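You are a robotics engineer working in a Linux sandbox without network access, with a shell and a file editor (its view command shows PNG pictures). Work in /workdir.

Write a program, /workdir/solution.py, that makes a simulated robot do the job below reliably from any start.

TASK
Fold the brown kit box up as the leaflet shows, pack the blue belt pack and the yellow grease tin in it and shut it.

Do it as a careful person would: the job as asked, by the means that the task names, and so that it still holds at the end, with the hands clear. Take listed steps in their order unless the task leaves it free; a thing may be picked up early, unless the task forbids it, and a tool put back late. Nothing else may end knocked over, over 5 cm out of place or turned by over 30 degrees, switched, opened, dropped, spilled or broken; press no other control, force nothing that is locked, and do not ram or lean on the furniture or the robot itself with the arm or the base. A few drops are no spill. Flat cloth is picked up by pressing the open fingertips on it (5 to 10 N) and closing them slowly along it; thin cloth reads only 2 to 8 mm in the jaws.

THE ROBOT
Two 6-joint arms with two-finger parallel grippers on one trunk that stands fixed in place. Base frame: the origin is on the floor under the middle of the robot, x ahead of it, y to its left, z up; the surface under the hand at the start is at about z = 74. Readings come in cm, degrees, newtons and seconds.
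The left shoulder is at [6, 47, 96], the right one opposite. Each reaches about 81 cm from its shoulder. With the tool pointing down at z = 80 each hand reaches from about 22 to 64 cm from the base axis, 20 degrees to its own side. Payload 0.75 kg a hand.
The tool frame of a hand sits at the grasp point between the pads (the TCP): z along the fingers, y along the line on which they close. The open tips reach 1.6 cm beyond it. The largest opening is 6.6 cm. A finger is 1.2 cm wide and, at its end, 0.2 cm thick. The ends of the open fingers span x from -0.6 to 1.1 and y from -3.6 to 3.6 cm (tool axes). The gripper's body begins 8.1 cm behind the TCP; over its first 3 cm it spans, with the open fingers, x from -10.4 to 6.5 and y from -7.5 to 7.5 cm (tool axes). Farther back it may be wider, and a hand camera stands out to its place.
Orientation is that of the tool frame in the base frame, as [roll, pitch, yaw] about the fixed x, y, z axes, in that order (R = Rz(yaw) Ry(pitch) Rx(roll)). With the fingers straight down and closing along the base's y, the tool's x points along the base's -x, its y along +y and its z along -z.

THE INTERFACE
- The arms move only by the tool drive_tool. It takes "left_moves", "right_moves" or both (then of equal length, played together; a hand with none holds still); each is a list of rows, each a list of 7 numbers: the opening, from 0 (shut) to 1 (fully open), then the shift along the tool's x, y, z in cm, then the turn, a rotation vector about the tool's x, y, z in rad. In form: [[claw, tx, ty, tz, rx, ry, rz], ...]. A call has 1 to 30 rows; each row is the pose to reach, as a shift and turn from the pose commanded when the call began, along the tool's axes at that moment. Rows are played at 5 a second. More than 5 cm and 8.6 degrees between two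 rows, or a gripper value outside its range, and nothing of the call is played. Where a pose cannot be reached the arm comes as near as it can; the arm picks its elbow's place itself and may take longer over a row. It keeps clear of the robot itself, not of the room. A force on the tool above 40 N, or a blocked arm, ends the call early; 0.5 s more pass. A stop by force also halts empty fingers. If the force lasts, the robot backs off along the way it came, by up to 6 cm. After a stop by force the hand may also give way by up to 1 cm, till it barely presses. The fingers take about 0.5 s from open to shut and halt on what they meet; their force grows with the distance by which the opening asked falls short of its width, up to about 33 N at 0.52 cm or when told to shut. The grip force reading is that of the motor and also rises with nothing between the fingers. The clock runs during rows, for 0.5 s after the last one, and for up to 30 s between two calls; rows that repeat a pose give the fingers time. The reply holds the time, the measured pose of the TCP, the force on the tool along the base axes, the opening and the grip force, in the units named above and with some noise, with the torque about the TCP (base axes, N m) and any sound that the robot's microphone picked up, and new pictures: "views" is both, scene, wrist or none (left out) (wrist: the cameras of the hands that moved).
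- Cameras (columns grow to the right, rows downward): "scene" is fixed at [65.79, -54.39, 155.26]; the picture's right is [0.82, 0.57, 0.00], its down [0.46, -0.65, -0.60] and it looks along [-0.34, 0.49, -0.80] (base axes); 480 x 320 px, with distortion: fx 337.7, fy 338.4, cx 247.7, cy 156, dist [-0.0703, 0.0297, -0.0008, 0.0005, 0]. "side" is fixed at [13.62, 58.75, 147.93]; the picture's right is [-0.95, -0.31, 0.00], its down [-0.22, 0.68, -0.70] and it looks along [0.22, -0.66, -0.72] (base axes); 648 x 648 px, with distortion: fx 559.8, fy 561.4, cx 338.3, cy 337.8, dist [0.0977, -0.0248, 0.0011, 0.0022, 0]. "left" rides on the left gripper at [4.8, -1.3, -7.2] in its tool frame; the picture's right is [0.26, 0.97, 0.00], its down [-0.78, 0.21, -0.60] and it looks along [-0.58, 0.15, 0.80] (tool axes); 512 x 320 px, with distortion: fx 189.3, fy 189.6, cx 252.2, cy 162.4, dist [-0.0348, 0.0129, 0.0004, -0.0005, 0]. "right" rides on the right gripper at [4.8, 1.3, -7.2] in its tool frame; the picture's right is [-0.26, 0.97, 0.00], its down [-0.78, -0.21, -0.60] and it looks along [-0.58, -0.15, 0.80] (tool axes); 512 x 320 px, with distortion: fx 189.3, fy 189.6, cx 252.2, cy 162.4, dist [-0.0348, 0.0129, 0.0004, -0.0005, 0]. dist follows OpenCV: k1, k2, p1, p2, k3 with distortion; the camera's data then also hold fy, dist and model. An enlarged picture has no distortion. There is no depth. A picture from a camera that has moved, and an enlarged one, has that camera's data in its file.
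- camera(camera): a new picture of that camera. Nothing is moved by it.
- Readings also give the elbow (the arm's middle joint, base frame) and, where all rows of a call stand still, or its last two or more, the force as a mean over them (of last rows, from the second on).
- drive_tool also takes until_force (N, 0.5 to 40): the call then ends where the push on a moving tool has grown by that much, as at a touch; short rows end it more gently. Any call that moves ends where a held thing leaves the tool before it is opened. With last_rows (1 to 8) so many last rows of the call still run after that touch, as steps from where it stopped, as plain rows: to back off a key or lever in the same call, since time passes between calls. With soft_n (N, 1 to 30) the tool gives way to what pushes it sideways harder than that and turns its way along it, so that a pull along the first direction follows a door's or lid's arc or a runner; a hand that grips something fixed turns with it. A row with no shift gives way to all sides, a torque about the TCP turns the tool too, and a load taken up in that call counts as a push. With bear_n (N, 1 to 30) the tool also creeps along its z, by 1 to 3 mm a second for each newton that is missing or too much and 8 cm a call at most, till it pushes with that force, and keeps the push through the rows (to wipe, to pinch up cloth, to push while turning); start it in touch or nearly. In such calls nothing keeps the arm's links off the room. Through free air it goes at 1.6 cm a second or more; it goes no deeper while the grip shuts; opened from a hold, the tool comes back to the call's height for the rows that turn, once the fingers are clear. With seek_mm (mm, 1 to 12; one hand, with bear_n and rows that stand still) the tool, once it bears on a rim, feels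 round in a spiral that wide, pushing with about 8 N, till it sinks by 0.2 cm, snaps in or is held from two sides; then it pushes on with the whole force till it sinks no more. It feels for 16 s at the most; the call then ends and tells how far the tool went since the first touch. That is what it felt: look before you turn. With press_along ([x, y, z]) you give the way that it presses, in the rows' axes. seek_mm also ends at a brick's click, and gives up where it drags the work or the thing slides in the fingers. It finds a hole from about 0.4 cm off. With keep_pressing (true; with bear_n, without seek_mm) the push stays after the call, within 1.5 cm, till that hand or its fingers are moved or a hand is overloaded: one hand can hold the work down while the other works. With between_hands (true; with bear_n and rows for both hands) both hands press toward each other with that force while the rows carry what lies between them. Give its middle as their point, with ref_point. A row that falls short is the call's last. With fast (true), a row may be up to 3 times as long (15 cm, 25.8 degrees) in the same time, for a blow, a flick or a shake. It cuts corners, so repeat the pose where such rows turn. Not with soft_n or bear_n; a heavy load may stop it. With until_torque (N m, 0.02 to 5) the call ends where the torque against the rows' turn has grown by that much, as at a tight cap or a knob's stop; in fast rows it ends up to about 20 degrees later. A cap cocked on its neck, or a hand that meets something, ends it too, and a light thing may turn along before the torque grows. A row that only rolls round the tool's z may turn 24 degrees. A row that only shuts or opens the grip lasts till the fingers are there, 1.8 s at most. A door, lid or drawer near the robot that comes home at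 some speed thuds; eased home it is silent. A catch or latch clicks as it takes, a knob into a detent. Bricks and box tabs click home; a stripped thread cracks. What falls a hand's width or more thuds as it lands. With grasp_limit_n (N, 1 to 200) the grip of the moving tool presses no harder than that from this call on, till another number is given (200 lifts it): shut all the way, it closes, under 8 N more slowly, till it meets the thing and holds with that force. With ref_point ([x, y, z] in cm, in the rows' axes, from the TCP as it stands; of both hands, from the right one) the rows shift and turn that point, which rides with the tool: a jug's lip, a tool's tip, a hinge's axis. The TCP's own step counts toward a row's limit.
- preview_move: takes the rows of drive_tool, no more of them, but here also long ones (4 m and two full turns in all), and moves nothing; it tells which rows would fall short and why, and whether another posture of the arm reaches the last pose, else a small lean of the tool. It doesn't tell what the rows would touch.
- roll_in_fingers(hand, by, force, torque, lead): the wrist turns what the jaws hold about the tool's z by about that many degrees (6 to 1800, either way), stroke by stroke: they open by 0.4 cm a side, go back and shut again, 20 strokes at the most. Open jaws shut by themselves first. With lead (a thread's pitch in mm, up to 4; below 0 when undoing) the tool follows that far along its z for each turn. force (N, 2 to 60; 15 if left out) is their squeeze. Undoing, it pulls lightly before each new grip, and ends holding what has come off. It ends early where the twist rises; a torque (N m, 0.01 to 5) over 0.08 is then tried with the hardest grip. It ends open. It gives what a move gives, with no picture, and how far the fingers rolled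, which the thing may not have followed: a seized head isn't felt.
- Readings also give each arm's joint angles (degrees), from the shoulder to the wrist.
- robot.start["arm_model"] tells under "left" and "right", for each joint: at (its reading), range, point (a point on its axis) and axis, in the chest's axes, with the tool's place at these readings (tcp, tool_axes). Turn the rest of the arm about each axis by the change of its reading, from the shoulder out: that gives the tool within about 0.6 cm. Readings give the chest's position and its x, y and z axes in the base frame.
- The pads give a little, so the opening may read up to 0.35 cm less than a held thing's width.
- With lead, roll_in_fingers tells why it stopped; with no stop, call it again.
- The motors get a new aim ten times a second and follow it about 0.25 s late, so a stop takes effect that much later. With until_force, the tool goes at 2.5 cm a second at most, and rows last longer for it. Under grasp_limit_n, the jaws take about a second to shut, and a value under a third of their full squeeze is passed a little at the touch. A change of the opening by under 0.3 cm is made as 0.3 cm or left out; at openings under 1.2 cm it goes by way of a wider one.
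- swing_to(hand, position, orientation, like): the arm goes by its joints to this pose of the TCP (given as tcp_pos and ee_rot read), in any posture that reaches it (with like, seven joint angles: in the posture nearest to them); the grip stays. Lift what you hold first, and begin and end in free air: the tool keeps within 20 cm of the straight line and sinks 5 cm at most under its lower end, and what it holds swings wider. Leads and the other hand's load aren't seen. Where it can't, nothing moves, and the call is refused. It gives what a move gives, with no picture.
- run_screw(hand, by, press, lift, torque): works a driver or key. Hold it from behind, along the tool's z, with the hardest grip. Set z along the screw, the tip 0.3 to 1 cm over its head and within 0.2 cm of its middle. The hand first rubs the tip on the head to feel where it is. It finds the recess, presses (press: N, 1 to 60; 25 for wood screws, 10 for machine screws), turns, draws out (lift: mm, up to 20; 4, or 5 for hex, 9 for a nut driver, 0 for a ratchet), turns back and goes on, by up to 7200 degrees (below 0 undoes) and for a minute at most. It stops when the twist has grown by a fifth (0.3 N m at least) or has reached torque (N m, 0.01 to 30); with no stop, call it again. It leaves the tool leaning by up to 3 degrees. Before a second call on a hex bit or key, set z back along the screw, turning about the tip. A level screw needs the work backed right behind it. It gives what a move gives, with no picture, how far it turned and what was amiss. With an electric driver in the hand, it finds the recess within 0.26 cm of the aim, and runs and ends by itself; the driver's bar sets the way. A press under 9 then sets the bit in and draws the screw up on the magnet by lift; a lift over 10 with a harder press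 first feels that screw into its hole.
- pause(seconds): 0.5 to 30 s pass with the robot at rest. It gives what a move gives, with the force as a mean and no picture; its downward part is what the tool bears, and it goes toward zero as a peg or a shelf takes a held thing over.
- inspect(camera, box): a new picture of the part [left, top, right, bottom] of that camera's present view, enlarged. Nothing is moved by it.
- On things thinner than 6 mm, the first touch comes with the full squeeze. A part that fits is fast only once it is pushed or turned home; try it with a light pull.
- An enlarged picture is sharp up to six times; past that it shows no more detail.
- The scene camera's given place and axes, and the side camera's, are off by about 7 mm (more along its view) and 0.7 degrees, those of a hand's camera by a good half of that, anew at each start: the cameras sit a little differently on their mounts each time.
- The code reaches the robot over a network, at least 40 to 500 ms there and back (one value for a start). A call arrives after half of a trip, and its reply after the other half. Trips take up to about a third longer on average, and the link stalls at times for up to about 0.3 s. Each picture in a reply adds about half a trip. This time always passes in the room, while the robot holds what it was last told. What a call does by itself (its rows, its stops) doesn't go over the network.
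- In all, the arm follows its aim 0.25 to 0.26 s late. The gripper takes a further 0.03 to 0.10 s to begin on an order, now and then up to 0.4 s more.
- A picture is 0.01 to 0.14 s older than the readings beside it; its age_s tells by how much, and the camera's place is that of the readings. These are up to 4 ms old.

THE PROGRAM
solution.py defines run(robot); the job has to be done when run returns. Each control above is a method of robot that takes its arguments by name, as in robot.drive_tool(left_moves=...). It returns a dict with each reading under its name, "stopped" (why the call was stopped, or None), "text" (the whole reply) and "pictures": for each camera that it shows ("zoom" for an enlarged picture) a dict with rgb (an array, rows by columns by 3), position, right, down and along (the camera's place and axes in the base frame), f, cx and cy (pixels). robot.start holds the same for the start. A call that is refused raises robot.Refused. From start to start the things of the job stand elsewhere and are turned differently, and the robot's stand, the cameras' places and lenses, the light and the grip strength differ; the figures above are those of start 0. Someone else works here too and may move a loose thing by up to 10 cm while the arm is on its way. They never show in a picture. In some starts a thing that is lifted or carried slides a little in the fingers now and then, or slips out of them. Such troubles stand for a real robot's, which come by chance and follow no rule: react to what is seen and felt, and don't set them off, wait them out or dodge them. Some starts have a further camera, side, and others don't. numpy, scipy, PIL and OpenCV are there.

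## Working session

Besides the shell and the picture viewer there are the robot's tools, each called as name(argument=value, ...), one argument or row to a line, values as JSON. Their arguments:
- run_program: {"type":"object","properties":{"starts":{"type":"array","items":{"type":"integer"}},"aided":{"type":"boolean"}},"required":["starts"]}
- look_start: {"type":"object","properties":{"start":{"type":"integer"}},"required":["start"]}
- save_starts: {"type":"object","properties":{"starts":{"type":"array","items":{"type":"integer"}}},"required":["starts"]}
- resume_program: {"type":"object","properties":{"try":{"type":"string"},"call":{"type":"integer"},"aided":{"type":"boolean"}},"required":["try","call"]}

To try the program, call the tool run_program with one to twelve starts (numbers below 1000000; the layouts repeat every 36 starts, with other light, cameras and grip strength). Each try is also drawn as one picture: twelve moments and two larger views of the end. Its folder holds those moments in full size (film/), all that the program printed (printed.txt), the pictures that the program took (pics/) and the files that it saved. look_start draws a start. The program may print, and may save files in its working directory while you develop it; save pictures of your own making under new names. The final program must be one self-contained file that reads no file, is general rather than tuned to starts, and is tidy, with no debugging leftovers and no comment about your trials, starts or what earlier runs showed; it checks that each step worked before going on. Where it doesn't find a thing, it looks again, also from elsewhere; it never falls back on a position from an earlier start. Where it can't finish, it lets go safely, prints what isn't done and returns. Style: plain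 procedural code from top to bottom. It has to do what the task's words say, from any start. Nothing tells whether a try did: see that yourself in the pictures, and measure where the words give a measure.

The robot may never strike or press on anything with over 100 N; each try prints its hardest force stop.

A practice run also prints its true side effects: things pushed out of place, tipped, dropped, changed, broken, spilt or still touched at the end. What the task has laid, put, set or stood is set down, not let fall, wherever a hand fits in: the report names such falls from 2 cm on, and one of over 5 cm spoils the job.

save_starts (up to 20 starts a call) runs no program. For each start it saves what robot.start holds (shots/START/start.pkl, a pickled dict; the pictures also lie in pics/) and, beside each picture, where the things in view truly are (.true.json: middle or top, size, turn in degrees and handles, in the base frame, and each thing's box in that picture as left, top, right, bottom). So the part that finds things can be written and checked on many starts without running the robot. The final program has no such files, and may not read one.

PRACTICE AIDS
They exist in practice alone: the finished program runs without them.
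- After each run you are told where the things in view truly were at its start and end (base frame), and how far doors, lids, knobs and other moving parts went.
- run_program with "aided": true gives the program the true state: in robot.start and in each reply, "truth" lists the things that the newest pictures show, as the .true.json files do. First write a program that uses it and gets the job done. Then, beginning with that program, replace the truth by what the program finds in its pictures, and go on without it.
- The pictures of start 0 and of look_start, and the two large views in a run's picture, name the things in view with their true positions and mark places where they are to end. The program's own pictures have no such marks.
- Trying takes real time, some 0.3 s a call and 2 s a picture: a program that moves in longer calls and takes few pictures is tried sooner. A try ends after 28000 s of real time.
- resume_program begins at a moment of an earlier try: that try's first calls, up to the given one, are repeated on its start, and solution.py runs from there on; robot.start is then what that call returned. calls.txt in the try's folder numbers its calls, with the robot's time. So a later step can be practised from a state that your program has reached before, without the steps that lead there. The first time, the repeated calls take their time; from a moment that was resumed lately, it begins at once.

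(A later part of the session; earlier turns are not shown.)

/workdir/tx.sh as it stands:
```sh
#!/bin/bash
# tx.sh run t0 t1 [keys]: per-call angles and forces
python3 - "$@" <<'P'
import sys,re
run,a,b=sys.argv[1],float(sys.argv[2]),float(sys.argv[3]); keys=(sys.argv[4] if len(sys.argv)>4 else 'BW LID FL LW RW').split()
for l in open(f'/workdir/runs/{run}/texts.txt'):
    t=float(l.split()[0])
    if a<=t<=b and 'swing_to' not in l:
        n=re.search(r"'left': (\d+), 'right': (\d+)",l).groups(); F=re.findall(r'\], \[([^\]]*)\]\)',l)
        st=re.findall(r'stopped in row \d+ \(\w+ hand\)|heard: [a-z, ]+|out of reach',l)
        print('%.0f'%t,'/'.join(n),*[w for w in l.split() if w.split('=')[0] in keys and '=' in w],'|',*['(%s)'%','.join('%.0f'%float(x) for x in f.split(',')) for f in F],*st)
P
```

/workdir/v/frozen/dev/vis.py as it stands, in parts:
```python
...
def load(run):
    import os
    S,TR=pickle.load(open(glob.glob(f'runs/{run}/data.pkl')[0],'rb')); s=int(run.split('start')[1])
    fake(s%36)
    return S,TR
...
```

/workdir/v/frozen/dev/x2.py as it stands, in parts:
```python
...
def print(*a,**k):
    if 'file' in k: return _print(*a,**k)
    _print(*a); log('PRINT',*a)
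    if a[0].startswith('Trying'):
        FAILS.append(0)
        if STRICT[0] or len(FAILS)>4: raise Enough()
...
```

View /workdir/v/a.png

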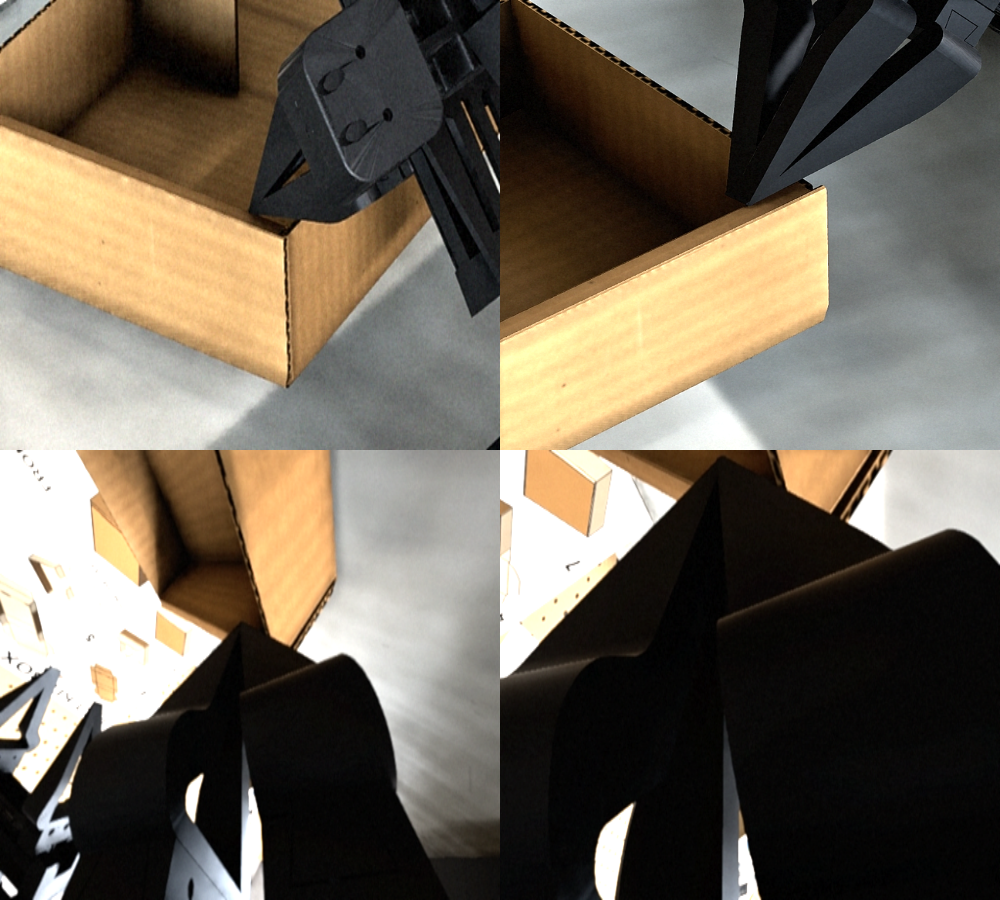

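```bash
cd /workdir && cat src/e_see.py
```

```text
# ---------------------------------------------------------------- pictures

def project(cam, points):
    """Pixels of points that are given in the camera's axes."""
    z = np.maximum(points[..., 2], 0.01)
    x, y = points[..., 0] / z, points[..., 1] / z
    k1, k2, p1, p2, k3 = cam["dist"]
    r2 = np.minimum(x * x + y * y, 3)
    k = 1 + r2 * (k1 + r2 * (k2 + r2 * k3))
    return np.stack([cam["f"] * (x * k + 2 * p1 * x * y + p2 * (r2 + 2 * x * x)) + cam["cx"],
                     cam["fy"] * (y * k + p1 * (r2 + 2 * y * y) + 2 * p2 * x * y) + cam["cy"]], -1)


def sample(image, pixels, order=1):
    return map_coordinates(image, [pixels[..., 1], pixels[..., 0]], order=order)


def given_pose(cam):
    return vec(*cam["position"]), np.column_stack([cam["right"], cam["down"], cam["along"]])


def note_camera(hand, cam):
    """Keep a hand camera's lens and its given place on the tool."""
    p, R = forward(hand, read_joints(hand))
    eye, axes = given_pose(cam)
    now.arm[hand].camera = SimpleNamespace(cam=cam, at=(eye - p) @ R, axes=R.T @ axes, error=np.zeros(6))


def camera_pose(hand, q, error=None):
    camera = now.arm[hand].camera
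    error = camera.error if error is None else error
    p, R = forward(hand, q)
    return p + R @ (camera.at + camera.axes @ error[:3]), R @ (camera.axes @ turn(error[3:]))


def past_fingers(hand, width):
    """Which pixels of a hand's camera look past its own fingers."""
    camera = now.arm[hand].camera
    clear = np.zeros(camera.cam["rgb"].shape[:2], np.uint8)
    clear[2:-2, 2:-2] = 1
    finger = np.vstack([grid((-0.9, 1.4), (-0.3, 0.6), (1.9,)), grid((-2.6, 2.6), (-0.3, 3.5), (-4.5,))])
    for side in (1, -1):
        pixels = project(camera.cam, ((finger + (0, width / 2, 0)) * (1, side, 1) - camera.at) @ camera.axes)
        cv2.fillConvexPoly(clear, cv2.convexHull(pixels.astype(np.int32)), 0)
    return clear


def develop(hand, cam):
    """A hand camera's picture in white balance, with how the arms stood when it was taken."""
    rgb = cv2.GaussianBlur(cam["rgb"].astype(np.float32), (0, 0), 0.7) + 8
    tint = np.log(rgb / rgb[..., 1:2])
    grey = (rgb[..., 1] > 55) & (np.abs(tint[..., 0] - tint[..., 2]) < 0.3)
    if grey.any():
        rgb /= np.exp(np.median(tint[grey], axis=0))
    camera, other = now.arm[hand].camera, now.arm[OTHER[hand]]
    eye, axes = given_pose(cam)
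    R = axes @ camera.axes.T
    return SimpleNamespace(hand=hand, cam=cam, q=inverse(hand, eye - R @ camera.at, R), rgb=rgb,
                           warmth=np.log(rgb[..., 0] / rgb[..., 2]), brown=rgb[..., 0] - rgb[..., 2],
                           clear=past_fingers(hand, jaws(hand)) * (rgb.max(-1) > 34),
                           beside=balls(OTHER[hand], other.q, other.grip))


def shoot(hand):
    return develop(hand, now.robot.camera(camera=hand)["pictures"][hand])


def viewpoint(shot):
    return camera_pose(shot.hand, shot.q + now.arm[shot.hand].offset)


def pixels_of(shot, points):
    eye, axes = viewpoint(shot)
    return project(shot.cam, (points - eye) @ axes)


def in_sight(eye, points, beside):
    """Which points are hidden neither by the other arm, nor by the robot's plate, nor by the leaflet."""
    rays = points - eye
    along = np.maximum(unit(rays) @ (beside - eye).T, 0)
    free = (length(beside - eye) ** 2 - along ** 2 > (RADII + 1) ** 2).all(-1)
    free &= (eye[0] + rays[..., 0] * (PLATE[1] - eye[2]) / rays[..., 2] > PLATE[0]) | (points[..., 2] > PLATE[1])
    return free & np.all([leaflet_gap(eye + k * rays) > 0 for k in (0.7, 0.85, 1)], 0)


def cardness(shot, pixels):
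    """From -1 where a picture is grey to 1 where it has the colour of card; 0 where it doesn't tell."""
    return sample(np.clip((shot.warmth - 0.22) / 0.12, -1, 1) * shot.clear, pixels)


# ---------------------------------------------------------------- seeing the box

REACH = 45  # outlines are drawn this far from the box's middle


def make_rim():
    """Points along the panels' edges: their panel, and their place on both faces, twice a little apart."""
    names, points = [], []
    for name, panel in PANELS.items():
        for a, b in zip(panel.outline, np.roll(panel.outline, -1, 0)):
            for t in np.arange(0.35, length(b - a) - 0.25, 0.5):
                p, ahead = a + unit(b - a) * t, a + unit(b - a) * (t + 0.05)
                if not (p[1] < -18.8 and 3.1 < abs(p[0]) < 7.1):  # the tabs stand out here
                    names.append(list(PANELS).index(name))
                    points.append([(*spot, z) for z in (0, CARD) for spot in (p, ahead)])
    return np.array(names), np.array(points)


RIM_PANEL, RIM = make_rim()


def folded(panels, points, angles):
    turns, shifts = (np.array(column)[panels] for column in zip(*placements(angles).values()))
    return points @ np.swapaxes(turns, 1, 2) + shifts[:, None]


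def shadow(eye, points):
    """The places on the table that lie behind points, seen from an eye; all in the box frame."""
    return eye[:2] + (points[..., :2] - eye[:2]) * eye[2] / np.maximum(eye[2] - points[..., 2:], 3)


def silhouette(eye, angles, cell):
    """A map of the table in the box frame, with 1 where the card hides it from an eye."""
    mask = np.zeros((int(2 * REACH / cell) + 1,) * 2, np.uint8)
    for name, (A, b) in placements(angles).items():
        corners = np.array([(*spot, z) for spot in PANELS[name].outline for z in (0, CARD)]) @ A.T + b
        cv2.fillConvexPoly(mask, cv2.convexHull((16 * (shadow(eye, corners) + REACH) / cell).astype(np.int32)), 1, 8, 4)
    return mask


def outline(eye, angles):
    """The rim points that an eye sees against the table: panel, place when flat, place now, and the way out."""
    placed = folded(RIM_PANEL, RIM, angles)
    spots, mask = shadow(eye, placed), silhouette(eye, angles, 0.1)
    across = unit((spots[:, 1] - spots[:, 0]) @ vec(0, 1, -1, 0).reshape(2, 2) + 1e-9)
    found = []
    for out in (across, -across):
        face = 2 * (np.sum((spots[:, 2] - spots[:, 0]) * out, -1) > 0)
        each = np.arange(len(face))
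        covered = [sample(mask, (spots[each, face] + d * out + REACH) / 0.1, 0) for d in (-0.7, -0.2, 0.2, 0.6, 1.1)]
        keep = (np.transpose(covered) == (1, 1, 0, 0, 0)).all(-1)
        found.append([column[keep] for column in (RIM_PANEL, RIM[each, face], placed[each, face], out)])
    return [np.concatenate(column) for column in zip(*found)]


def ground(shot, pose, cell, reach=REACH):
    """What a picture says of card on the table round a pose, as a map."""
    R, t = box_axes(pose)
    steps = np.arange(int(2 * reach / cell) + 1) * cell - reach
    points = grid(steps, steps, (0,))[:, (1, 0, 2)] @ R.T + t
    told = cardness(shot, pixels_of(shot, points)) * in_sight(viewpoint(shot)[0], points, shot.beside)
    return told.reshape(len(steps), -1).astype(np.float32)


def matches(shot, pose, turns, far):
    """How well the card's silhouette fits a picture for some turns, and shifts in cm up to far, from a pose."""
    told = ground(shot, (*pose[:2], 0), 1, REACH + far)
    scores = []
    for yaw in pose[2] + turns:
        R, t = box_axes((*pose[:2], yaw))
        mask = silhouette((viewpoint(shot)[0] - t) @ R, now.angles, 0.25).astype(np.float32)
        mask = cv2.warpAffine(mask, cv2.getRotationMatrix2D((4 * REACH,) * 2, -np.degrees(yaw), 1), mask.shape)
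        mask = cv2.blur(2 * mask - cv2.dilate(mask, np.ones((21, 21))), (4, 4))[::4, ::4]
        scores.append(cv2.matchTemplate(told, np.ascontiguousarray(mask), cv2.TM_CCORR))
    return np.array(scores)


def best_match(scores, pose, turns):
    k, row, column = np.unravel_index(scores.argmax(), scores.shape)
    far = scores.shape[1] // 2
    return pose + (column - far, row - far, turns[k])


def search(shot, pose, far):
    turns = np.radians(np.arange(-4, 5) * far / 3)
    return best_match(matches(shot, pose, turns, far), pose, turns)


def shapes(name):
    """The angles that a crease may have, together with those of the creases that bend along with it."""
    if name in ("front", "top"):
        return [rolled(*angles) for angles in grid(range(0, 91, 6), range(0, 181, 10))]
    if name in ("back", "lid"):
        return [{"back": back, "lid": lid} for back, lid in grid(range(0, 91, 6), range(0, 91, 6))]
    if name in SIDES:  # creasing a side levers its ears back
        return [{name: angle, **ears_of(name, ears)} for angle, ears in grid(range(0, 101, 4), range(0, -51, -10))]
    return [{name: angle} for angle in np.arange(-52.0 if name in EARS else 0.0, 112, 4)]


def guess_shape(shot, name, expected):
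    """The shape in which the silhouette fits a picture best (in doubt, the one that is expected),
    and by how many square cm it fits better than with the first crease at quite another angle."""
    told, eye, options = ground(shot, now.box, 0.3), in_box(viewpoint(shot)[0]), shapes(name)
    angles, expected = np.array([list(shape.values()) for shape in options]), [expected[key] for key in options[0]]
    scores = 0.3 ** 2 * vec(*(np.sum(told * silhouette(eye, {**now.angles, **shape}, 0.3)) for shape in options))
    best = np.argmax(scores - np.abs(angles - expected) @ (0.04, 0.1, 0.1)[:len(expected)])
    rivals = (np.abs(angles[:, 0] - angles[best, 0]) > 25) & (angles[:, 0] <= max(expected[0], 50))
    return options[best], scores[best] - scores[rivals].max(initial=-np.inf)


def find_edges(shot, pixels, normals, reach):
    """The nearest fall from brown to grey across each of some places in a picture, and whether there is one."""
    steps = np.arange(-reach - 1, reach + 1.01, 0.5)
    lines = pixels[:, None] + normals[:, None] * steps[:, None]
    profile = sample(shot.brown, lines)
    fall = profile[:, :-4] - profile[:, 4:]
    inside, outside = (cardness(shot, lines[:, 2:-2] + d * normals[:, None]) for d in (-2.5, 3))
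    best = np.clip((fall * (inside > 0) * (outside < 0)).argmax(1), 1, fall.shape[1] - 2)
    before, peak, after = (fall[np.arange(len(best)), best + k] for k in (-1, 0, 1))
    fine = np.clip((before - after) / (2 * (before - 2 * peak + after) - 1e-6), -1, 1)
    edges = pixels + normals * (steps[best + 2] + fine / 2)[:, None]
    return edges, (peak > 5) & (cardness(shot, edges - 2.5 * normals) > 0) & (cardness(shot, edges + 3 * normals) < 0)


def fit_outline(shot, pose, doubt, loose=()):
    """Lay the card's outline on the edges in a picture, by a small motion of it and by bending loose creases."""
    R, t = box_axes(pose)
    eye, axes = viewpoint(shot)
    doubt = np.r_[doubt, np.full(len(loose), 4.0)]

    def bent(x):
        return {**now.angles, **{name: now.angles[name] + change for name, change in zip(loose, x[6:])}}

    def pixels(x, points):
        return project(shot.cam, ((points @ turn(np.radians(x[3:6])).T + x[:3]) @ R.T + t - eye) @ axes)

    def misses(x):
        at = pixels(x, folded(panels[good], flat[good, None], bent(x))[:, 0])
        return np.r_[np.sum((at - edges[good]) * normals[good], -1), x / doubt]

    x = np.zeros(len(doubt))
    for reach in (12, 7, 4, 2.5):
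        local_eye = ((eye - t) @ R - x[:3]) @ turn(np.radians(x[3:6]))
        panels, flat, points, out = outline(local_eye, bent(x))
        behind = shadow(local_eye, points)
        at, ahead = (pixels(x, np.c_[behind + d, np.zeros(len(out))]) for d in (0, out[:, ::-1] * (-0.05, 0.05)))
        normals = unit((ahead - at)[:, ::-1] * (1, -1) + 1e-9)
        normals *= np.sign(np.sum(normals * (pixels(x, np.c_[behind + 0.1 * out, np.zeros(len(out))]) - at), -1))[:, None]
        shown = sample(shot.clear, at + 4 * normals, 0) * sample(shot.clear, at - 3 * normals, 0) > 0
        shown &= in_sight(eye, points @ R.T + t, shot.beside)
        edges, good = find_edges(shot, at, normals, reach)
        good &= shown
        fit = least_squares(misses, x, loss="cauchy", f_scale=max(0.5, reach / 4), x_scale=doubt, xtol=1e-3, ftol=1e-4)
        x = fit.x
    close = np.abs(fit.fun[:-len(x)]) < 1.2
    return SimpleNamespace(shot=shot, axes=R @ turn(np.radians(x[3:6])), origin=t + R @ x[:3], angles=bent(x),
                           information=fit.jac.T @ fit.jac, count=close.sum(), share=close.sum() / (shown.sum() + 5),
                           panels=panels[good][close])


def pose_of(fit):
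    """Where on the table a fitted outline lies."""
    yaw = np.arctan2(-fit.axes[0, 1], fit.axes[1, 1])
    return vec(*fit.origin[:2], now.box[2] + (yaw - now.box[2] + np.pi) % (2 * np.pi) - np.pi)


# ---------------------------------------------------------------- seeing the leaflet and the loose things

SIZES = {"belt pack": vec(10, 4.8, 2), "grease tin": vec(4.7, 4.7, 2)}


def find_leaflet(shots, doubt):
    """Find the leaflet by its print: three rows of three brown drawings with white between them."""
    def slope(yaw):
        return rot_z(yaw) @ turn((np.radians(63), 0, 0))

    drawings = (grid((-13.3, 0, 13.3), (4.7, 13.9, 22.8), (0,))[:, None] + grid((-1.3, 1.3), (-1, 1), (0,)))
    white = np.vstack([grid((-19.7, -6.7, 6.7, 19.7), np.linspace(1.5, 26, 7), (0,)),
                       grid((-16, -11, -3, 3, 11, 16), (9.3, 18.4), (0,))])
    spots = np.vstack([drawings.reshape(-1, 3), white])
    signs = np.where(np.arange(len(spots)) < 36, 1, -1)

    def scores(poses):
        points = np.c_[poses[:, :2], np.full(len(poses), TABLE)][:, None] + spots @ np.swapaxes(slope(poses[:, 2]), 1, 2)
        told = np.array([cardness(shot, pixels_of(shot, points)) for shot in shots])
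        return (told.sum(0) / (np.abs(told).sum(0) + 0.5)) @ signs / len(spots)

    poses = grid(np.arange(36, 80, 2.0), np.arange(-30, 54, 2.0), np.radians(np.arange(-126, -20, 7)))
    for size in (1, 0.4, 0):
        merit = scores(poses)
        best = poses[np.argsort(-merit)[:8]]
        poses = (best[:, None] + size * grid(*[np.linspace(-1.4, 1.4, 5)] * 2, np.radians(np.linspace(-4, 4, 5))))
        poses = poses.reshape(-1, 3)
    x, y, yaw = best.mean(0)
    return SimpleNamespace(foot=vec(x, y, TABLE), axes=slope(yaw), doubt=doubt)


def spot_thing(shot, name):
    """The pose of the belt pack or the grease tin where a picture shows all of it, else None."""
    red, green, blue = np.moveaxis(shot.rgb, -1, 0)
    tinted = (blue > 1.45 * red) & (blue > 1.2 * green) if name == "belt pack" else (green > 2.2 * blue) & (red > green)
    mask = cv2.morphologyEx((tinted * shot.clear).astype(np.uint8), cv2.MORPH_CLOSE, np.ones((3, 3)))
    (eye, axes), cam, size = viewpoint(shot), shot.cam, SIZES[name]
    lens = vec(cam["f"], 0, cam["cx"], 0, cam["fy"], cam["cy"], 0, 0, 1).reshape(3, 3)
    fingers = 1 - past_fingers(shot.hand, OPENING)
    for contour in sorted(cv2.findContours(mask, cv2.RETR_EXTERNAL, cv2.CHAIN_APPROX_NONE)[0], key=len)[:-6:-1]:
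        hull = cv2.convexHull(contour)[:, 0]
        rays = np.c_[cv2.undistortPoints(hull[:, None].astype(float), lens, vec(*cam["dist"]))[:, 0], np.ones(len(hull))]
        rays = rays @ axes.T
        if len(contour) < 30 or rays[:, 2].max() > -0.3 or sample(cv2.dilate(fingers, np.ones((5, 5))), hull, 0).any():
            continue
        points = eye + rays * (TABLE + size[2] / 2 - eye[2]) / rays[:, 2:]
        centre, sides, angle = cv2.minAreaRect(points[:, :2].astype(np.float32))
        excess = np.sort(sides)[::-1] - size[:2]
        if excess.min() > -0.9 and excess.max() < 2.2 and in_sight(eye, points, shot.beside).all():
            return SimpleNamespace(name=name, size=size, pose=vec(*centre, np.radians(angle + 90 * (sides[0] < sides[1]))),
                                   slant=length(eye[:2] - centre) / (eye[2] - TABLE))
    return None


def find_steps(shots, heading, inward, across):
    """Straight steps in brightness that all pictures put in the same place of the table's plane, among some
    distances along a heading: how strong the strongest is, and the distances of the strong ones."""
    points = (grid(inward, across, (TABLE,)) @ rot_z(heading).T).reshape(len(inward), -1, 3)
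    total, count = 0, 0
    for shot in shots:
        pixels = pixels_of(shot, points)
        grey = (cardness(shot, pixels) < -0.5) & in_sight(viewpoint(shot)[0], points - (2.5, 0, 0), shot.beside)
        light = np.log(sample(shot.rgb[..., 1], pixels) + 1)
        both = grey[:-4] & grey[4:]
        total, count = total + both * np.clip(light[4:] - light[:-4], -0.2, 0.2), count + both
    strength = np.abs(total / (count + 1)).sum(1) / ((count > 0).sum(1) + 8)
    return strength.max(), inward[2:-2][strength >= 0.65 * strength.max()]


def find_table(shots):
    """The table's near edge, which may lie behind the robot's shadow, and its right one."""
    def edges(heading):
        ahead, left = (lying @ rot_z(heading))[:, :2].T
        near = find_steps(shots, heading, ahead.min() + np.arange(-24, 7, 0.3), left.mean() + np.arange(-45, 25, 2))
        right = find_steps(shots, heading + np.pi / 2, left.min() + np.arange(-36, -3, 0.3), np.arange(-25, 7) - ahead.mean())
        return near[0] + right[0], heading, near[1].min() + 0.5, right[1].max()

    R, t = box_axes()
    lying = np.vstack([card_points() @ R.T + t] + [vec(*thing.pose[:2], TABLE) for thing in now.things])
    facing = np.arctan2(*now.leaflet.axes[1::-1, 1])
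    _, heading, *corner = max(map(edges, facing + np.radians(np.arange(-18, 19, 1.5))))
    return SimpleNamespace(inward=rot_z(heading)[:, :2], corner=vec(*corner))
```

```bash
cd /workdir && cat dev/sim.py dev/pl.py; cat v/s3.txt | cut -c1-260 | head -80
```

```text
import sys,os
os.environ['OMP_NUM_THREADS']='1'; os.environ['OPENBLAS_NUM_THREADS']='1'
exec(open('dev/pl.py').read())
cv2.setNumThreads(1)
OUT=[]; rng=np.random.default_rng(0)
def look_at_box(name=None): pass
def look_at_thing(t): pass
def let_go(h): now.arm[h].hold=None
def retire(h): let_go(h); now.arm[h].q=rest_joints(h)
def take_hold(plan):
    now.arm[plan.hand].hold=None; now.arm[OTHER[plan.hand]].hold=plan.helps[0][0]; return True
def approach(*a): pass
def follow(*a,**k): pass
def play(*a,**k): pass
def line(*a,**k): pass
def jaws(h): return 1
def touch_down(*a): return True
_drag,_tow=drag,tow
def drag(goal):
    d=goal-now.box
    if not _drag(goal): OUT.append('nodrag'); return False
    now.box=goal-d*rng.uniform(0,.15,3)+rng.normal(0,1,3)*(.3,.3,.015); OUT.append('D'+f(now.box)); return True
def tow(goal):
    if not _tow(goal): OUT.extend(['notow']*any(now.angles[n] for n in SIDES)); return False
    now.box=goal+rng.normal(0,1,3)*(.3,.3,.02); OUT.append('T'+f(now.box)); return True
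def carry(plan):
    thing=plan.job.thing; x,y,yaw=plan.job.work.poses[plan.index]; thing.pose=vec(*world(x,y,0)[:2],yaw+now.box[2])
    OUT.append('%s%s%s:%.1f'%('IN' if abs(x)+abs(y)<5 else 'ASIDE'+f(thing.pose),thing.name[0],plan.hand[0].upper(),plan.cost)); return True
COSTS=[]
def fake_op(plan):
    n=plan.job.name; k=kind(n); OUT.append('%s%s:%.1f'%(sh(n),plan.hand[0].upper(),plan.cost)); COSTS.append(plan.cost)
    if k=='side': now.angles.update({n:rng.uniform(88,96),**ears_of(n,-40)})
    if k=='ear': now.angles[n]=90
    if k=='top': now.angles.update(rolled(rng.uniform(30,42),rng.uniform(42,62)))
    if k=='front': now.angles.update(rolled(90,180)); now.locked=[n]
    if k=='wing': now.angles[n]=92
    if k=='flap': now.angles[n]=73
    if k=='lid': now.shut=True
    now.box=now.box+rng.normal(0,1,3)*(.2,.2,.01)
WORK={k:(a,b if k in SIZES else fake_op,c) for k,(a,b,c) in WORK.items()}
class Stop(Exception): pass
def print(*a):
    OUT.append('!!'+str(a[-1])); raise Stop()
def sim(s,seed=0):
    global rng
    rng=np.random.default_rng(seed*100+s); OUT.clear(); COSTS.clear(); setup(s); now.shut=False
    for h in HANDS: now.arm[h].load=0; retire(h)
    t0=time.process_time(); ok=True; OUT.append(f(now.box))
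    try:
        for st in STEPS()[1:]: st[1](*st[2:])
    except Stop: ok=False
    except Trouble as e: ok=False; OUT.append('!!'+str(e))
    sys.stdout.write('%2d %s max%.1f %3.0fs %s\n'%(s,'ok  ' if ok else 'FAIL',max(COSTS+[0]),time.process_time()-t0,' '.join(OUT))); sys.stdout.flush()
src=open('src/l_run.py').read(); a=src.index('    steps = ['); b=src.index('    try:',a)
exec('def STEPS():\n'+src[a:b]+'    return steps\n')
if __name__=='__main__':
    for s in sys.argv[2:]: sim(int(s),int(sys.argv[1]))
exec(open('dev/vis.py').read())
L=pickle.load(open('v/layouts.pkl','rb'))
f=lambda p:'(%.0f,%.0f,%.0f)'%(p[0],p[1],np.degrees(p[2]))
sh=lambda n:n if isinstance(n,str) else n[0][0]+''.join('+-'[k<0] for k in n[1:])
def setup(s):
    fake(s); l=L[s]; now.box=vec(*l['box']); now.packed=[]; now.failed=[]; now.locked=[]
    x,y,yaw=l['leaflet']; now.leaflet=SimpleNamespace(foot=vec(x,y,TABLE),axes=rot_z(yaw)@turn((np.radians(63),0,0)),doubt=.6)
    now.things=[SimpleNamespace(name=n,size=SIZES[n],pose=vec(*p)) for n,p in zip(SIZES,l['things'])]
    diag=abs(np.degrees(yaw)+90)>30
    now.table=SimpleNamespace(inward=rot_z(np.radians(45*diag))[:,:2],corner=vec({9:11,11:12,18:8,27:20}[s],{9:-76,11:-65,18:-66,27:-68}[s]) if diag else vec(max(18,x-45),-50))
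def state_for(stage):
    st=dict.fromkeys(PANELS,0.0)
    if stage>=1: st.update({n:88 for n in SIDES}); st.update({n:-38 for n in EARS})
    if stage>=2: st.update({n:84 for n in EARS})
    if stage>=3: st.update(rolled(38,42))
    if stage>=4: st.update(rolled(90,180))
    if stage>=5: st.update({n:90 for n in WINGS}); st['flap']=75
    return st
 3 ok   max2.2  57s (39,2,22) s-R:1.7 s+L:1.8 e--R:0.7 e++L:1.2 T(34,-1,-12) e+-R:1.0 e-+L:1.7 topR:0.4 T(36,1,-32) frontR:2.2 T(50,-11,41) w+L:1.0 flapL:1.6 T(50,-14,55) w-R:2.2 INbR:1.0 INgR:1.0 T(41,2,-11) lidL:1.0
 4 ok   max2.2  61s (36,4,-33) s-L:1.5 s+R:1.8 e+-R:0.8 e-+L:1.1 T(37,7,0) e++L:1.0 e--R:1.2 topR:-0.2 T(42,-0,-6) frontR:2.2 T(48,-9,46) w+L:1.0 flapL:1.6 T(51,1,86) w-R:2.2 T(47,-12,120) INbR:1.7 INgR:0.3 T(46,-8,183) lidR:0.8
 8 ok   max2.7  45s (42,5,9) s-R:2.0 T(35,6,14) s+L:1.6 e++L:0.7 e--R:1.0 T(37,-4,-6) e-+L:0.6 e+-R:1.4 topR:0.1 T(39,-3,1) frontR:2.7 w+L:2.2 flapL:2.1 T(45,-16,26) w-R:2.2 INbR:1.2 INgR:0.3 T(33,-0,-20) lidL:1.0
12 FAIL max2.6  41s (34,7,-30) s-L:2.1 s+R:2.0 e-+L:1.0 e+-R:1.9 e++L:2.0 T(39,3,-9) e--R:0.9 topR:-0.3 T(42,-1,-7) frontR:2.1 T(42,-9,16) w+L:1.4 flapL:1.7 T(44,-10,20) w-R:2.6 !!there is no room to work on the belt pack
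14 ok   max2.6  88s (38,10,-19) D(34,7,23) D(35,8,27) s+L:1.4 T(36,7,29) s-R:2.5 e--R:0.2 e++L:1.2 T(39,8,1) e-+L:0.9 T(32,9,-32) e+-R:1.5 topR:0.7 T(35,4,-30) frontR:2.6 T(49,-2,73) w+L:0.9 T(51,3,83) w-R:2.4 T(49,-1,56) flapL:2.1 T(34,3,8) INbR:1.5 INgR:0.9 
15 ok   max3.7  98s (43,5,-3) D(40,3,40) D(41,2,47) s+L:1.1 T(40,4,39) s-R:2.3 e++L:0.8 e--R:1.3 e-+L:2.3 ASIDE(46,-40,90)gR:0.0 T(44,14,75) T(44,10,123) e+-L:1.1 topL:0.7 T(41,9,124) frontL:3.7 T(55,7,108) w-R:0.9 w+L:1.4 T(42,22,166) flapR:1.5 T(38,-6,164) I
16 ok   max2.5  82s (45,4,-4) D(36,-2,-36) D(35,-3,-37) s+R:1.1 s-L:2.3 e-+L:0.4 e+-R:1.2 T(34,-1,18) e--R:0.6 e++L:1.0 topR:0.5 T(40,1,6) frontR:2.3 T(46,-10,49) w+L:1.0 flapL:1.8 T(45,-10,34) w-R:2.5 INbR:1.3 INgR:0.5 T(45,6,-3) lidL:1.0
20 ok   max2.3  78s (41,4,-29) s-L:1.4 s+R:2.3 e-+L:0.7 e--R:2.0 T(35,0,-33) e+-R:0.9 T(34,7,3) e++L:1.1 topR:0.5 T(42,-1,-12) frontR:1.9 T(52,-9,51) w+L:1.0 flapL:1.7 T(51,1,74) w-R:2.1 T(39,-5,30) INbR:1.2 INgR:0.5 T(45,5,-4) lidL:0.9
21 ok   max2.3  80s (44,-1,17) s-R:1.8 T(36,1,26) s+L:1.7 e++L:0.4 e--R:0.9 T(35,-2,-10) e-+L:0.7 e+-R:1.2 topR:-0.1 T(40,-1,5) frontR:2.2 T(49,-11,44) w+L:1.0 flapL:1.6 T(51,-16,57) w-R:1.9 INbR:1.7 INgR:0.7 T(46,5,-2) lidL:2.3
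23 ok   max2.7  95s (36,3,11) s+L:1.9 T(42,1,-7) s-L:1.9 e-+L:0.3 e--R:1.0 T(29,0,-4) e+-R:1.0 T(30,-0,8) e++L:1.0 topR:0.6 T(41,-5,-11) frontR:2.0 T(47,-12,46) w+L:1.0 flapL:1.7 w-R:2.7 INbR:1.0 INgR:0.8 T(42,4,-10) lidL:0.9
24 ok   max2.2  66s (36,1,-33) s+R:1.4 s-L:2.2 e-+L:0.8 e+-R:1.1 T(38,7,-0) e--R:1.0 e++L:1.4 topR:0.5 T(42,-2,-14) frontR:1.6 T(52,-10,57) w+L:0.9 flapL:1.8 T(52,-15,60) w-R:1.8 INbR:1.9 INgR:0.7 T(42,4,-8) lidL:1.0
25 ok   max2.5  87s (39,0,5) D(39,3,16) s-R:1.7 s+L:2.2 e--R:0.7 e++L:1.4 e-+L:1.2 T(32,2,-21) e+-R:1.0 topR:0.3 T(36,4,-31) frontR:2.5 T(50,-11,44) w+L:1.0 flapL:1.6 T(52,5,84) w-R:2.0 T(44,-9,74) INbR:1.9 INgR:0.6 T(43,5,-9) lidL:0.9
26 ok   max2.3  74s (43,9,-33) s-L:2.0 T(37,-0,-25) s+R:1.9 e+-R:0.7 e-+L:0.9 T(37,4,2) e--R:0.9 e++L:1.4 topR:0.4 T(42,-1,-17) frontR:1.6 T(46,-13,27) w+L:1.5 flapL:1.8 T(40,-20,-6) w-L:2.3 INbR:1.4 INgR:1.1 T(40,2,-15) lidL:1.0
29 ok   max2.2 115s (35,11,45) s+L:1.4 T(39,4,28) s-R:2.1 e--R:0.2 e++L:1.3 T(42,3,24) e-+L:1.2 ASIDE(52,-40,0)bR:0.0 T(35,-5,-3) e+-R:1.0 topR:-0.2 T(42,2,-8) frontR:2.2 T(51,-8,53) w+L:1.0 flapL:1.8 T(52,1,78) w-R:2.0 T(49,-15,87) INbR:1.1 INgR:0.4 notow T(4
30 ok   max2.5  81s (44,2,-1) D(39,-3,-16) s+R:1.7 T(41,-2,-8) s-L:1.7 e-+L:0.4 e--R:0.9 T(29,1,-5) e+-R:1.0 e++L:1.4 topR:0.8 T(42,-2,-12) frontR:1.7 T(43,-10,14) w+L:1.4 flapL:1.6 T(43,-12,11) w-R:2.5 INbR:1.1 INgR:0.3 T(42,4,-9) lidL:1.0
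31 ok   max2.6  64s (41,-1,-21) s+R:1.8 s-L:2.4 e-+L:-0.0 e--R:1.1 e+-R:1.7 T(36,5,5) e++L:1.1 topR:0.5 T(40,-1,2) frontR:2.3 T(41,-6,15) w+L:1.5 flapL:1.9 T(41,-12,-6) w-R:2.6 INbR:1.2 INgR:0.5 T(37,-0,-15) lidL:1.0
33 FAIL max3.2  63s (44,14,6) D(40,3,36) D(40,2,39) s+L:1.2 s-R:2.5 e++L:0.7 e--R:1.2 T(38,1,-26) e-+L:0.7 e+-R:1.3 topR:0.3 frontR:1.8 T(43,-9,15) w+L:1.4 flapL:1.7 T(46,-9,5) w-R:3.2 INbR:1.6 !!there is no room to work on the grease tin
34 ok   max1.9  78s (46,3,0) D(38,2,-41) D(36,1,-50) s+R:1.0 s-L:1.8 e-+L:0.4 e+-R:1.0 T(38,7,0) e--R:1.0 e++L:1.4 topR:0.5 T(42,0,-16) frontR:1.6 T(55,-9,56) w-R:1.0 flapL:1.9 w+L:1.2 INbR:2.1 INgR:1.2 T(43,5,-6) lidL:1.0
35 ok   max2.3  49s (41,1,10) s-R:1.6 T(36,6,15) s+L:1.6 e++L:0.7 e--R:0.9 T(37,-5,-3) e-+L:0.7 e+-R:1.5 topR:0.1 T(40,-4,-1) frontR:2.3 flapL:2.3 w+L:2.1 T(40,-20,-5) w-L:2.1 INbR:1.2 INgR:0.4 T(43,4,-8) lidL:1.0
```

```bash
cd /workdir && ls -lt v/*.txt | head; for f in v/s[0-9].txt; do echo $f; cut -c1-20 $f | tr '\n' ';'; echo; done; python3 - <<'P'
import pickle,numpy as np
L=pickle.load(open('v/layouts.pkl','rb'))
for s in range(36):
    l=L[s]; d=lambda p:'(%.0f,%.0f,%.0f)'%(p[0],p[1],np.degrees(p[2]))
    print(s,'box',d(l['box']),'leaf',d(l['leaflet']),'pack',d(l['things'][0]),'tin',d(l['things'][1]))
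P
```

```text
-rw-r--r-- 1 agent agent 4502 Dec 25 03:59 v/s3.txt
-rw-r--r-- 1 agent agent 1474 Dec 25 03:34 v/s1.txt
-rw-r--r-- 1 agent agent 1342 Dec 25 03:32 v/s2.txt
-rw-r--r-- 1 agent agent  776 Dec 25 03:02 v/m66.txt
-rw-r--r-- 1 agent agent  747 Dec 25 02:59 v/m54.txt
-rw-r--r-- 1 agent agent 2037 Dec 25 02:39 v/s0.txt
-rw-r--r-- 1 agent agent 1239 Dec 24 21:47 v/o2.txt
-rw-r--r-- 1 agent agent 1233 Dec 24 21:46 v/o1.txt
v/s0.txt
 0 FAIL max2.5  28s ; 2 ok   max2.5  56s ; 4 ok   max2.4 102s ; 6 FAIL max4.1  64s ; 8 ok   max2.2  84s ;10 FAIL max2.4  39s ;12 ok   max3.0  45s ;14 ok   max4.1  79s ;
v/s1.txt
 9 FAIL max2.2  92s ;11 FAIL max1.8  58s ;18 FAIL max2.7  62s ;27 ok   max2.9  69s ; 7 ok   max2.4  79s ;28 ok   max2.6  68s ;
v/s2.txt
 2 ok   max2.3  66s ; 5 ok   max2.7  49s ;13 ok   max3.1  43s ;17 ok   max3.0  42s ;19 ok   max2.4  53s ;32 ok   max3.6  44s ;
v/s3.txt
 3 ok   max2.2  57s ; 4 ok   max2.2  61s ; 8 ok   max2.7  45s ;12 FAIL max2.6  41s ;14 ok   max2.6  88s ;15 ok   max3.7  98s ;16 ok   max2.5  82s ;20 ok   max2.3  78s ;21 ok   max2.3  80s ;23 ok   max2.7  95s ;24 ok   max2.2  66s ;25 ok   max2.5  87s ;26 ok   max2.3  74s ;29 ok   max2.2 115s ;30 ok   max2.5  81s ;31 ok   max2.6  64s ;33 FAIL max3.2  63s ;34 ok   max1.9  78s ;35 ok   max2.3  49s ;
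0 box (44,8,176) leaf (62,6,-85) pack (38,-35,-54) tin (24,-14,-62)
1 box (40,12,7) leaf (58,8,-86) pack (24,-26,13) tin (43,-13,-49)
2 box (26,1,20) leaf (57,-5,-77) pack (38,-39,-76) tin (33,-27,11)
3 box (39,2,22) leaf (66,9,-92) pack (40,-28,-62) tin (59,-23,170)
4 box (36,4,-33) leaf (63,2,-88) pack (29,-40,-84) tin (51,-38,-98)
5 box (32,-2,-26) leaf (55,-6,-94) pack (30,-29,138) tin (43,-32,33)
6 box (39,19,6) leaf (65,12,-93) pack (32,-28,122) tin (45,-15,48)
7 box (36,14,-154) leaf (63,17,-79) pack (32,-37,-64) tin (40,-26,-74)
8 box (42,5,9) leaf (63,19,-95) pack (31,-28,-57) tin (44,-32,-87)
9 box (36,12,47) leaf (48,38,-49) pack (52,-18,48) tin (59,-9,153)
10 box (39,17,-6) leaf (66,17,-94) pack (40,-25,-156) tin (37,-9,170)
11 box (28,11,14) leaf (51,37,-44) pack (52,-1,-88) tin (54,22,-114)
12 box (34,7,-30) leaf (64,6,-92) pack (45,-22,-167) tin (23,-32,97)
13 box (34,7,34) leaf (57,4,-97) pack (26,-27,-145) tin (45,-16,-74)
14 box (38,10,-19) leaf (62,8,-88) pack (42,-18,74) tin (27,-22,164)
15 box (43,5,-3) leaf (73,11,-93) pack (53,-20,-176) tin (51,-31,-117)
16 box (45,4,-4) leaf (63,6,-99) pack (35,-30,-5) tin (52,-40,-64)
17 box (33,4,17) leaf (56,5,-101) pack (42,-27,36) tin (26,-25,34)
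18 box (34,13,31) leaf (48,25,-46) pack (57,-14,172) tin (58,7,-154)
19 box (38,5,-9) leaf (57,3,-102) pack (34,-28,93) tin (45,-23,-48)
20 box (41,4,-29) leaf (68,-10,-87) pack (39,-22,-156) tin (51,-36,73)
21 box (44,-1,17) leaf (63,4,-84) pack (27,-40,162) tin (38,-25,99)
22 box (32,0,-10) leaf (53,15,-87) pack (28,-29,70) tin (52,-18,13)
23 box (36,3,11) leaf (61,6,-89) pack (40,-36,58) tin (56,-21,-32)
24 box (36,1,-33) leaf (66,9,-92) pack (42,-27,-16) tin (26,-27,-48)
25 box (39,0,5) leaf (65,-2,-86) pack (40,-23,-13) tin (43,-33,32)
26 box (43,9,-33) leaf (73,13,-95) pack (61,-28,-174) tin (59,-9,162)
27 box (31,18,56) leaf (63,34,-47) pack (54,-19,-51) tin (51,-6,-143)
28 box (39,17,-175) leaf (69,12,-82) pack (40,-25,94) tin (48,-22,-57)
29 box (35,11,45) leaf (67,10,-89) pack (35,-21,-135) tin (29,-33,97)
30 box (44,2,-1) leaf (60,5,-99) pack (49,-26,-175) tin (23,-26,32)
31 box (41,-1,-21) leaf (70,-5,-98) pack (45,-31,81) tin (56,-17,0)
32 box (35,1,15) leaf (58,1,-96) pack (35,-37,112) tin (40,-22,121)
33 box (44,14,6) leaf (74,-0,-93) pack (49,-23,117) tin (62,-9,-140)
34 box (46,3,0) leaf (70,9,-80) pack (34,-30,-52) tin (47,-26,177)
35 box (41,1,10) leaf (61,12,-89) pack (34,-35,-49) tin (22,-21,154)
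```

```bash
cd /workdir && awk '$1>560' runs/083_start39/log.txt | cut -c1-190; cat dev/vis.py
```

```text
  570 DONE front RS=89/90 FW=90/90 WT=81/90 IW=98/90 (33,2,-25) e(-0.1,-0.0,0.5)
  570 SLIDE to (48.4,-8.3,48.4)
  608   tow (48,-8,48) e(-0.1,0.2,0.4)
  611 PLAN w+ l 1.0 (14.1,23) (-0.1,0) 1 hold (-6,22.5) (0.3,0.6)
  639   prise 11
  647   prise 11
  655   prise 11
  658 FAILED w+  (49,-8,48) e(-0.2,0.4,0.1)
  658 PLAN w+ l 1.0 (14.1,23) (-0.2,0) 1 hold (-6,22.5) (0.3,0.6)
  672   prise 11
  681   prise 20
  692   prise 58
  703 DONE w+ RW=89/91 (49,-7,49) e(-0.0,0.5,0.4)
  703 PLAN flap l 1.8 (0,32.5) (-0.6,-0.1) 1 hold (-6,22.5) (0.3,0.6)
  720   prise 56
  732 DONE flap FL=67/68 (49,-7,48) e(-0.1,0.4,0.7)
  732 SLIDE to (48.7,3.9,105.1)
  775   tow (49,4,105) e(-0.5,-0.0,1.1)
  779 PLAN w- r 2.0 (-14.1,21) (0.1,-0) -1 hold (3,16.5) (-0.5,0.5)
  806   prise 62
  817 DONE w- LW=89/101 (50,4,106) e(0.3,0.3,2.1)
  821   seen belt pack [ 40.05 -28.05 118.19] [-28.13  18.02  12.13]
  821 SLIDE to (34.9,-6.4,144.3)
  844   tow (35,-6,144) e(-2.0,-2.1,-8.7)
  865   tow (35,-6,144) e(-1.6,-1.3,-9.7)
  894 CARRY belt pack r 1.2 True [ 32.95  -3.8  244.39] [([32.3, -4.5, 75.3], -123.0, 0), ([59.2, -22.9, 75.0], 170.0, 0)]
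  903   seen belt pack [32.19 -4.87 57.88] [  2.81   2.1  -99.01]
  903 FAILED belt pack  (36,-4,157) e(-0.1,0.3,0.9)
  903 SLIDE to (35.9,-8,160.6)
  920   tow (36,-8,161) e(0.2,0.1,0.6)
  925 PRINT Trying again, since there is no room to work on the belt pack
  940   seen belt pack [32.   -8.46 61.27] [  3.3    1.57 -98.78]
  944   seen grease tin [ 59.39 -22.65 145.  ] [-27.3    5.56 -15.05]
  967 CARRY grease tin r 0.6 True [ 38.88  -9.71 250.05] [([32.5, -8.6, 75.3], -120.0, 0), ([38.3, -9.6, 75.3], 135.0, 0)]
  974   seen grease tin [38.19 -9.54 91.84] [ -2.96   0.71 -68.11]
  974 DONE grease tin RW=89/84 (36,-8,160) e(-0.0,0.2,-0.1)
  974 SLIDE to (39.8,-5.2,191.4)
  994   tow (40,-5,191) e(-0.1,0.5,1.4)
  999 PLAN lid r 1.3 (0,28.7) (-0,-0.3) 0 hold (0,-6.9) (0.2,0.7)
 1046   lift LS=90 RS=90 LF=90 RF=90 LB=90 RB=90 FW=90 WT=80 IW=99 LW=89 RW=89 FL=58 | LS=90 RS=90 LF=90 RF=90 LB=90 RB=91 FW=90 WT=90 IW=90 BW=23 LW=91 RW=104 FL=64
 1100   read_box failed 62 left lid share 0.94 210 [54.   36.    2.48]
 1105 FAILED lid BW=50/50 LID=40/39 LW=89/91 RW=89/105 (40,-6,191) e(-0.1,0.1,0.1)
 1105 PLAN lid r 1.5 (0,28.7) (-0,-0.3) 0 hold (0,-6.9) (0.2,0.7)
 1173 FAILED lid BW=90/91 LID=83/82 LW=89/85 FL=38/64 (42,-8,194) e(-0.0,0.1,-0.2)
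 1173 END LS=91 RS=91 LF=90 RF=90 LB=90 RB=90 FW=90 WT=80 IW=100 BW=90 LID=83 LW=89 RW=89 FL=38 [([38.9, -8.9, 75.3], -86.0, 0), ([44.6, -7.5, 75.3], 169.0, 0)]
import pickle,glob,sys,time
for f in sorted(glob.glob('src/[a-y]_*.py')): exec(open(f).read())
np.set_printoptions(precision=2,suppress=True,linewidth=200)
def fake(s):
    now.reading=pickle.load(open(f'shots/{s}/start.pkl','rb'))
    now.arm={h:SimpleNamespace(offset=np.zeros(6),hold=None,grip=1,q=read_joints(h),push=np.zeros(3)) for h in HANDS}
    now.angles={n:0.0 for n in PANELS}; now.things=[]; now.leaflet=None; now.box=vec(40,0,0)
    for h in HANDS: note_camera(h,now.reading['pictures'][h])
def draw(shot,fit=None,pose=None,angles=None):
    im=np.clip(shot.rgb-8,0,255).astype(np.uint8); im[shot.clear==0]=im[shot.clear==0]//2+np.uint8([0,0,70])
    im=cv2.resize(im,None,fx=2,fy=2)
    R,t=(fit.axes,fit.origin) if fit else box_axes(pose)
    eye=viewpoint(shot)[0]
    _,_,P,_=outline((eye-t)@R,fit.angles if fit else angles or now.angles)
    for u in pixels_of(shot,P@R.T+t):
        if np.abs(u).max()<2000: cv2.circle(im,(int(2*u[0]+1),int(2*u[1]+1)),1,(255,0,0),-1)
    return im
def sheet(ims,cols=3,w=512,name='v/a.png'):
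    ims=[cv2.resize(i,(w,w*i.shape[0]//i.shape[1]),interpolation=cv2.INTER_AREA) for i in ims]
    ims+=[0*ims[0]]*(-len(ims)%cols)
    cv2.imwrite(name,np.vstack([np.hstack(ims[i:i+cols]) for i in range(0,len(ims),cols)])[...,::-1])
def load(run):
    import os
    S,TR=pickle.load(open(glob.glob(f'runs/{run}/data.pkl')[0],'rb')); s=int(run.split('start')[1])
    fake(s%36)
    return S,TR
def redo(x,cal=False):
    hand,cam,qs,grips,box,angles,cals=x
    for h in HANDS:
        now.arm[h].q=qs[h]; now.arm[h].grip=grips[h]
        if cal: now.arm[h].offset,now.arm[h].camera.error=cals[h]
    if cal: now.box=box.copy(); now.angles=dict(angles)
    return develop(hand,cam)
```

```bash
cd /workdir && ./tx.sh 083_start39 821 903 "W RS LS LW RW FL BW LID" | cut -c1-200; ls runs/083_start39/film runs/083_start39/*.png runs/083_start39/ck_* | tr '\n' ' '
```

```text
824 7/0 LS=90 RS=89 LW=89 RW=89 FL=66 W=0.0/6.6 | (5,-5,-5) (6,3,-1)
826 0/7 LS=90 RS=89 LW=89 RW=89 FL=66 W=0.0/6.6 | (4,-3,-4) (5,2,1)
829 14/0 LS=90 RS=89 LW=89 RW=89 FL=66 W=4.0/6.6 | (1,-1,2) (5,1,1)
833 12/0 LS=90 RS=90 LW=89 RW=89 FL=66 W=0.2/6.6 | (-3,1,2) (4,1,1)
840 30/0 LS=90 RS=90 LW=89 RW=101 FL=66 W=0.2/6.6 | (-1,11,1) (2,1,-0)
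841 2/0 LS=90 RS=90 LW=89 RW=101 FL=66 W=0.2/6.6 | (-1,10,0) (2,-0,1)
842 5/0 LS=90 RS=90 LW=89 RW=89 FL=66 W=4.0/6.6 | (0,-0,1) (2,1,0)
844 5/0 LS=90 RS=90 LW=89 RW=89 FL=66 W=4.0/6.6 | (-1,-0,-3) (2,1,0)
849 18/0 LS=90 RS=90 LW=89 RW=89 FL=71 W=6.6/6.6 | (7,-6,-1) (2,1,-2)
852 10/0 LS=90 RS=90 LW=89 RW=89 FL=71 W=6.6/6.6 | (3,-2,1) (3,1,1)
856 0/15 LS=90 RS=90 LW=89 RW=89 FL=71 W=6.6/4.0 | (4,-1,0) (-4,-8,2)
860 0/12 LS=90 RS=90 LW=89 RW=89 FL=71 W=6.6/0.2 | (3,-2,0) (1,2,2)
862 0/9 LS=90 RS=90 LID=1 LW=89 RW=96 FL=71 W=6.6/0.3 | (3,-2,1) (7,10,-3)
864 0/5 LS=90 RS=90 LW=89 RW=90 FL=71 W=6.6/4.0 | (3,-1,1) (4,7,-2)
865 0/5 LS=90 RS=90 LW=89 RW=90 FL=71 W=6.6/4.0 | (1,-2,1) (0,-0,-4)
870 0/17 LS=90 RS=90 LW=89 RW=90 FL=71 W=6.6/6.5 | (2,-0,-0) (4,8,0)
876 0/23 LS=90 RS=90 LW=89 RW=90 FL=70 W=6.6/6.5 | (2,-1,0) (5,3,-3)
879 0/14 LS=90 RS=90 LW=95 RW=90 FL=70 W=6.6/6.5 | (1,-1,-0) (1,1,2)
882 0/8 LS=90 RS=90 LW=89 RW=90 FL=67 W=6.6/4.7 | (2,-0,-0) (-1,-1,4)
884 0/8 LS=90 RS=90 LW=89 RW=91 FL=66 W=6.6/4.7 | (1,0,0) (0,-0,-4)
887 0/13 LS=90 RS=90 LW=89 RW=91 FL=66 W=6.6/4.7 | (2,-0,-0) (-0,1,1)
890 0/12 LS=90 RS=90 LW=89 RW=90 FL=66 W=6.6/4.7 | (0,-0,1) (1,0,7)
892 0/6 LS=90 RS=90 LW=89 RW=90 FL=66 W=6.6/5.9 | (1,-0,-1) (1,0,2)
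894 0/8 LS=90 RS=90 LW=89 RW=90 FL=66 W=6.6/5.9 | (1,-0,0) (2,1,-3)
900 0/18 LS=90 RS=90 LW=89 RW=90 FL=66 W=6.6/6.6 | (1,-0,-1) (-4,-10,-2)
runs/083_start39/ck_107_229.pkl runs/083_start39/ck_114_248.pkl runs/083_start39/ck_123_285.pkl runs/083_start39/ck_131_309.pkl runs/083_start39/ck_140_341.pkl runs/083_start39/ck_148_363.pkl runs/083_start39/ck_157_396.pkl runs/083_start39/ck_166_428.pkl runs/083_start39/ck_171_440.pkl runs/083_start39/ck_180_472.pkl runs/083_start39/ck_196_508.pkl runs/083_start39/ck_228_570.pkl runs/083_start39/ck_237_611.pkl runs/083_start39/ck_243_629.pkl runs/083_start39/ck_261_658.pkl runs/083_start39/ck_287_703.pkl runs/083_start39/ck_300_732.pkl runs/083_start39/ck_310_779.pkl runs/083_start39/ck_316_792.pkl runs/083_start39/ck_329_817.pkl runs/083_start39/ck_331_821.pkl runs/083_start39/ck_341_849.pkl runs/083_start39/ck_349_870.pkl runs/083_start39/ck_359_900.pkl runs/083_start39/ck_361_903.pkl runs/083_start39/ck_370_925.pkl runs/083_start39/ck_372_933.pkl runs/083_start39/ck_376_940.pkl runs/083_start39/ck_378_944.pkl runs/083_start39/ck_388_971.pkl runs/083_start39/ck_390_974.pkl runs/083_start39/ck_398_999.pkl runs/083_start39/ck_404_1016.pkl runs/083_start39/ck_406_1018.pkl runs/083_start39/ck_408_1022.pkl runs/083_start39/ck_414_1046.pkl runs/083_start39/ck_433_1105.pkl runs/083_start39/ck_441_1122.pkl runs/083_start39/ck_459_1173.pkl runs/083_start39/ck_54_117.pkl runs/083_start39/ck_59_137.pkl runs/083_start39/ck_78_169.pkl runs/083_start39/ck_85_186.pkl runs/083_start39/film.png runs/083_start39/snap_0658_scene.png runs/083_start39/snap_0658_side.png runs/083_start39/snap_0903_scene.png runs/083_start39/snap_0903_side.png runs/083_start39/snap_1105_scene.png runs/083_start39/snap_1105_side.png runs/083_start39/snap_1173_scene.png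 runs/083_start39/snap_1173_side.png  runs/083_start39/film: 00_0s.png 01_46s.png 02_77s.png 03_137s.png 04_196s.png 05_280s.png 06_354s.png 07_504s.png 08_698s.png 09_933s.png 10_1043s.png 11_1174s.png 
```

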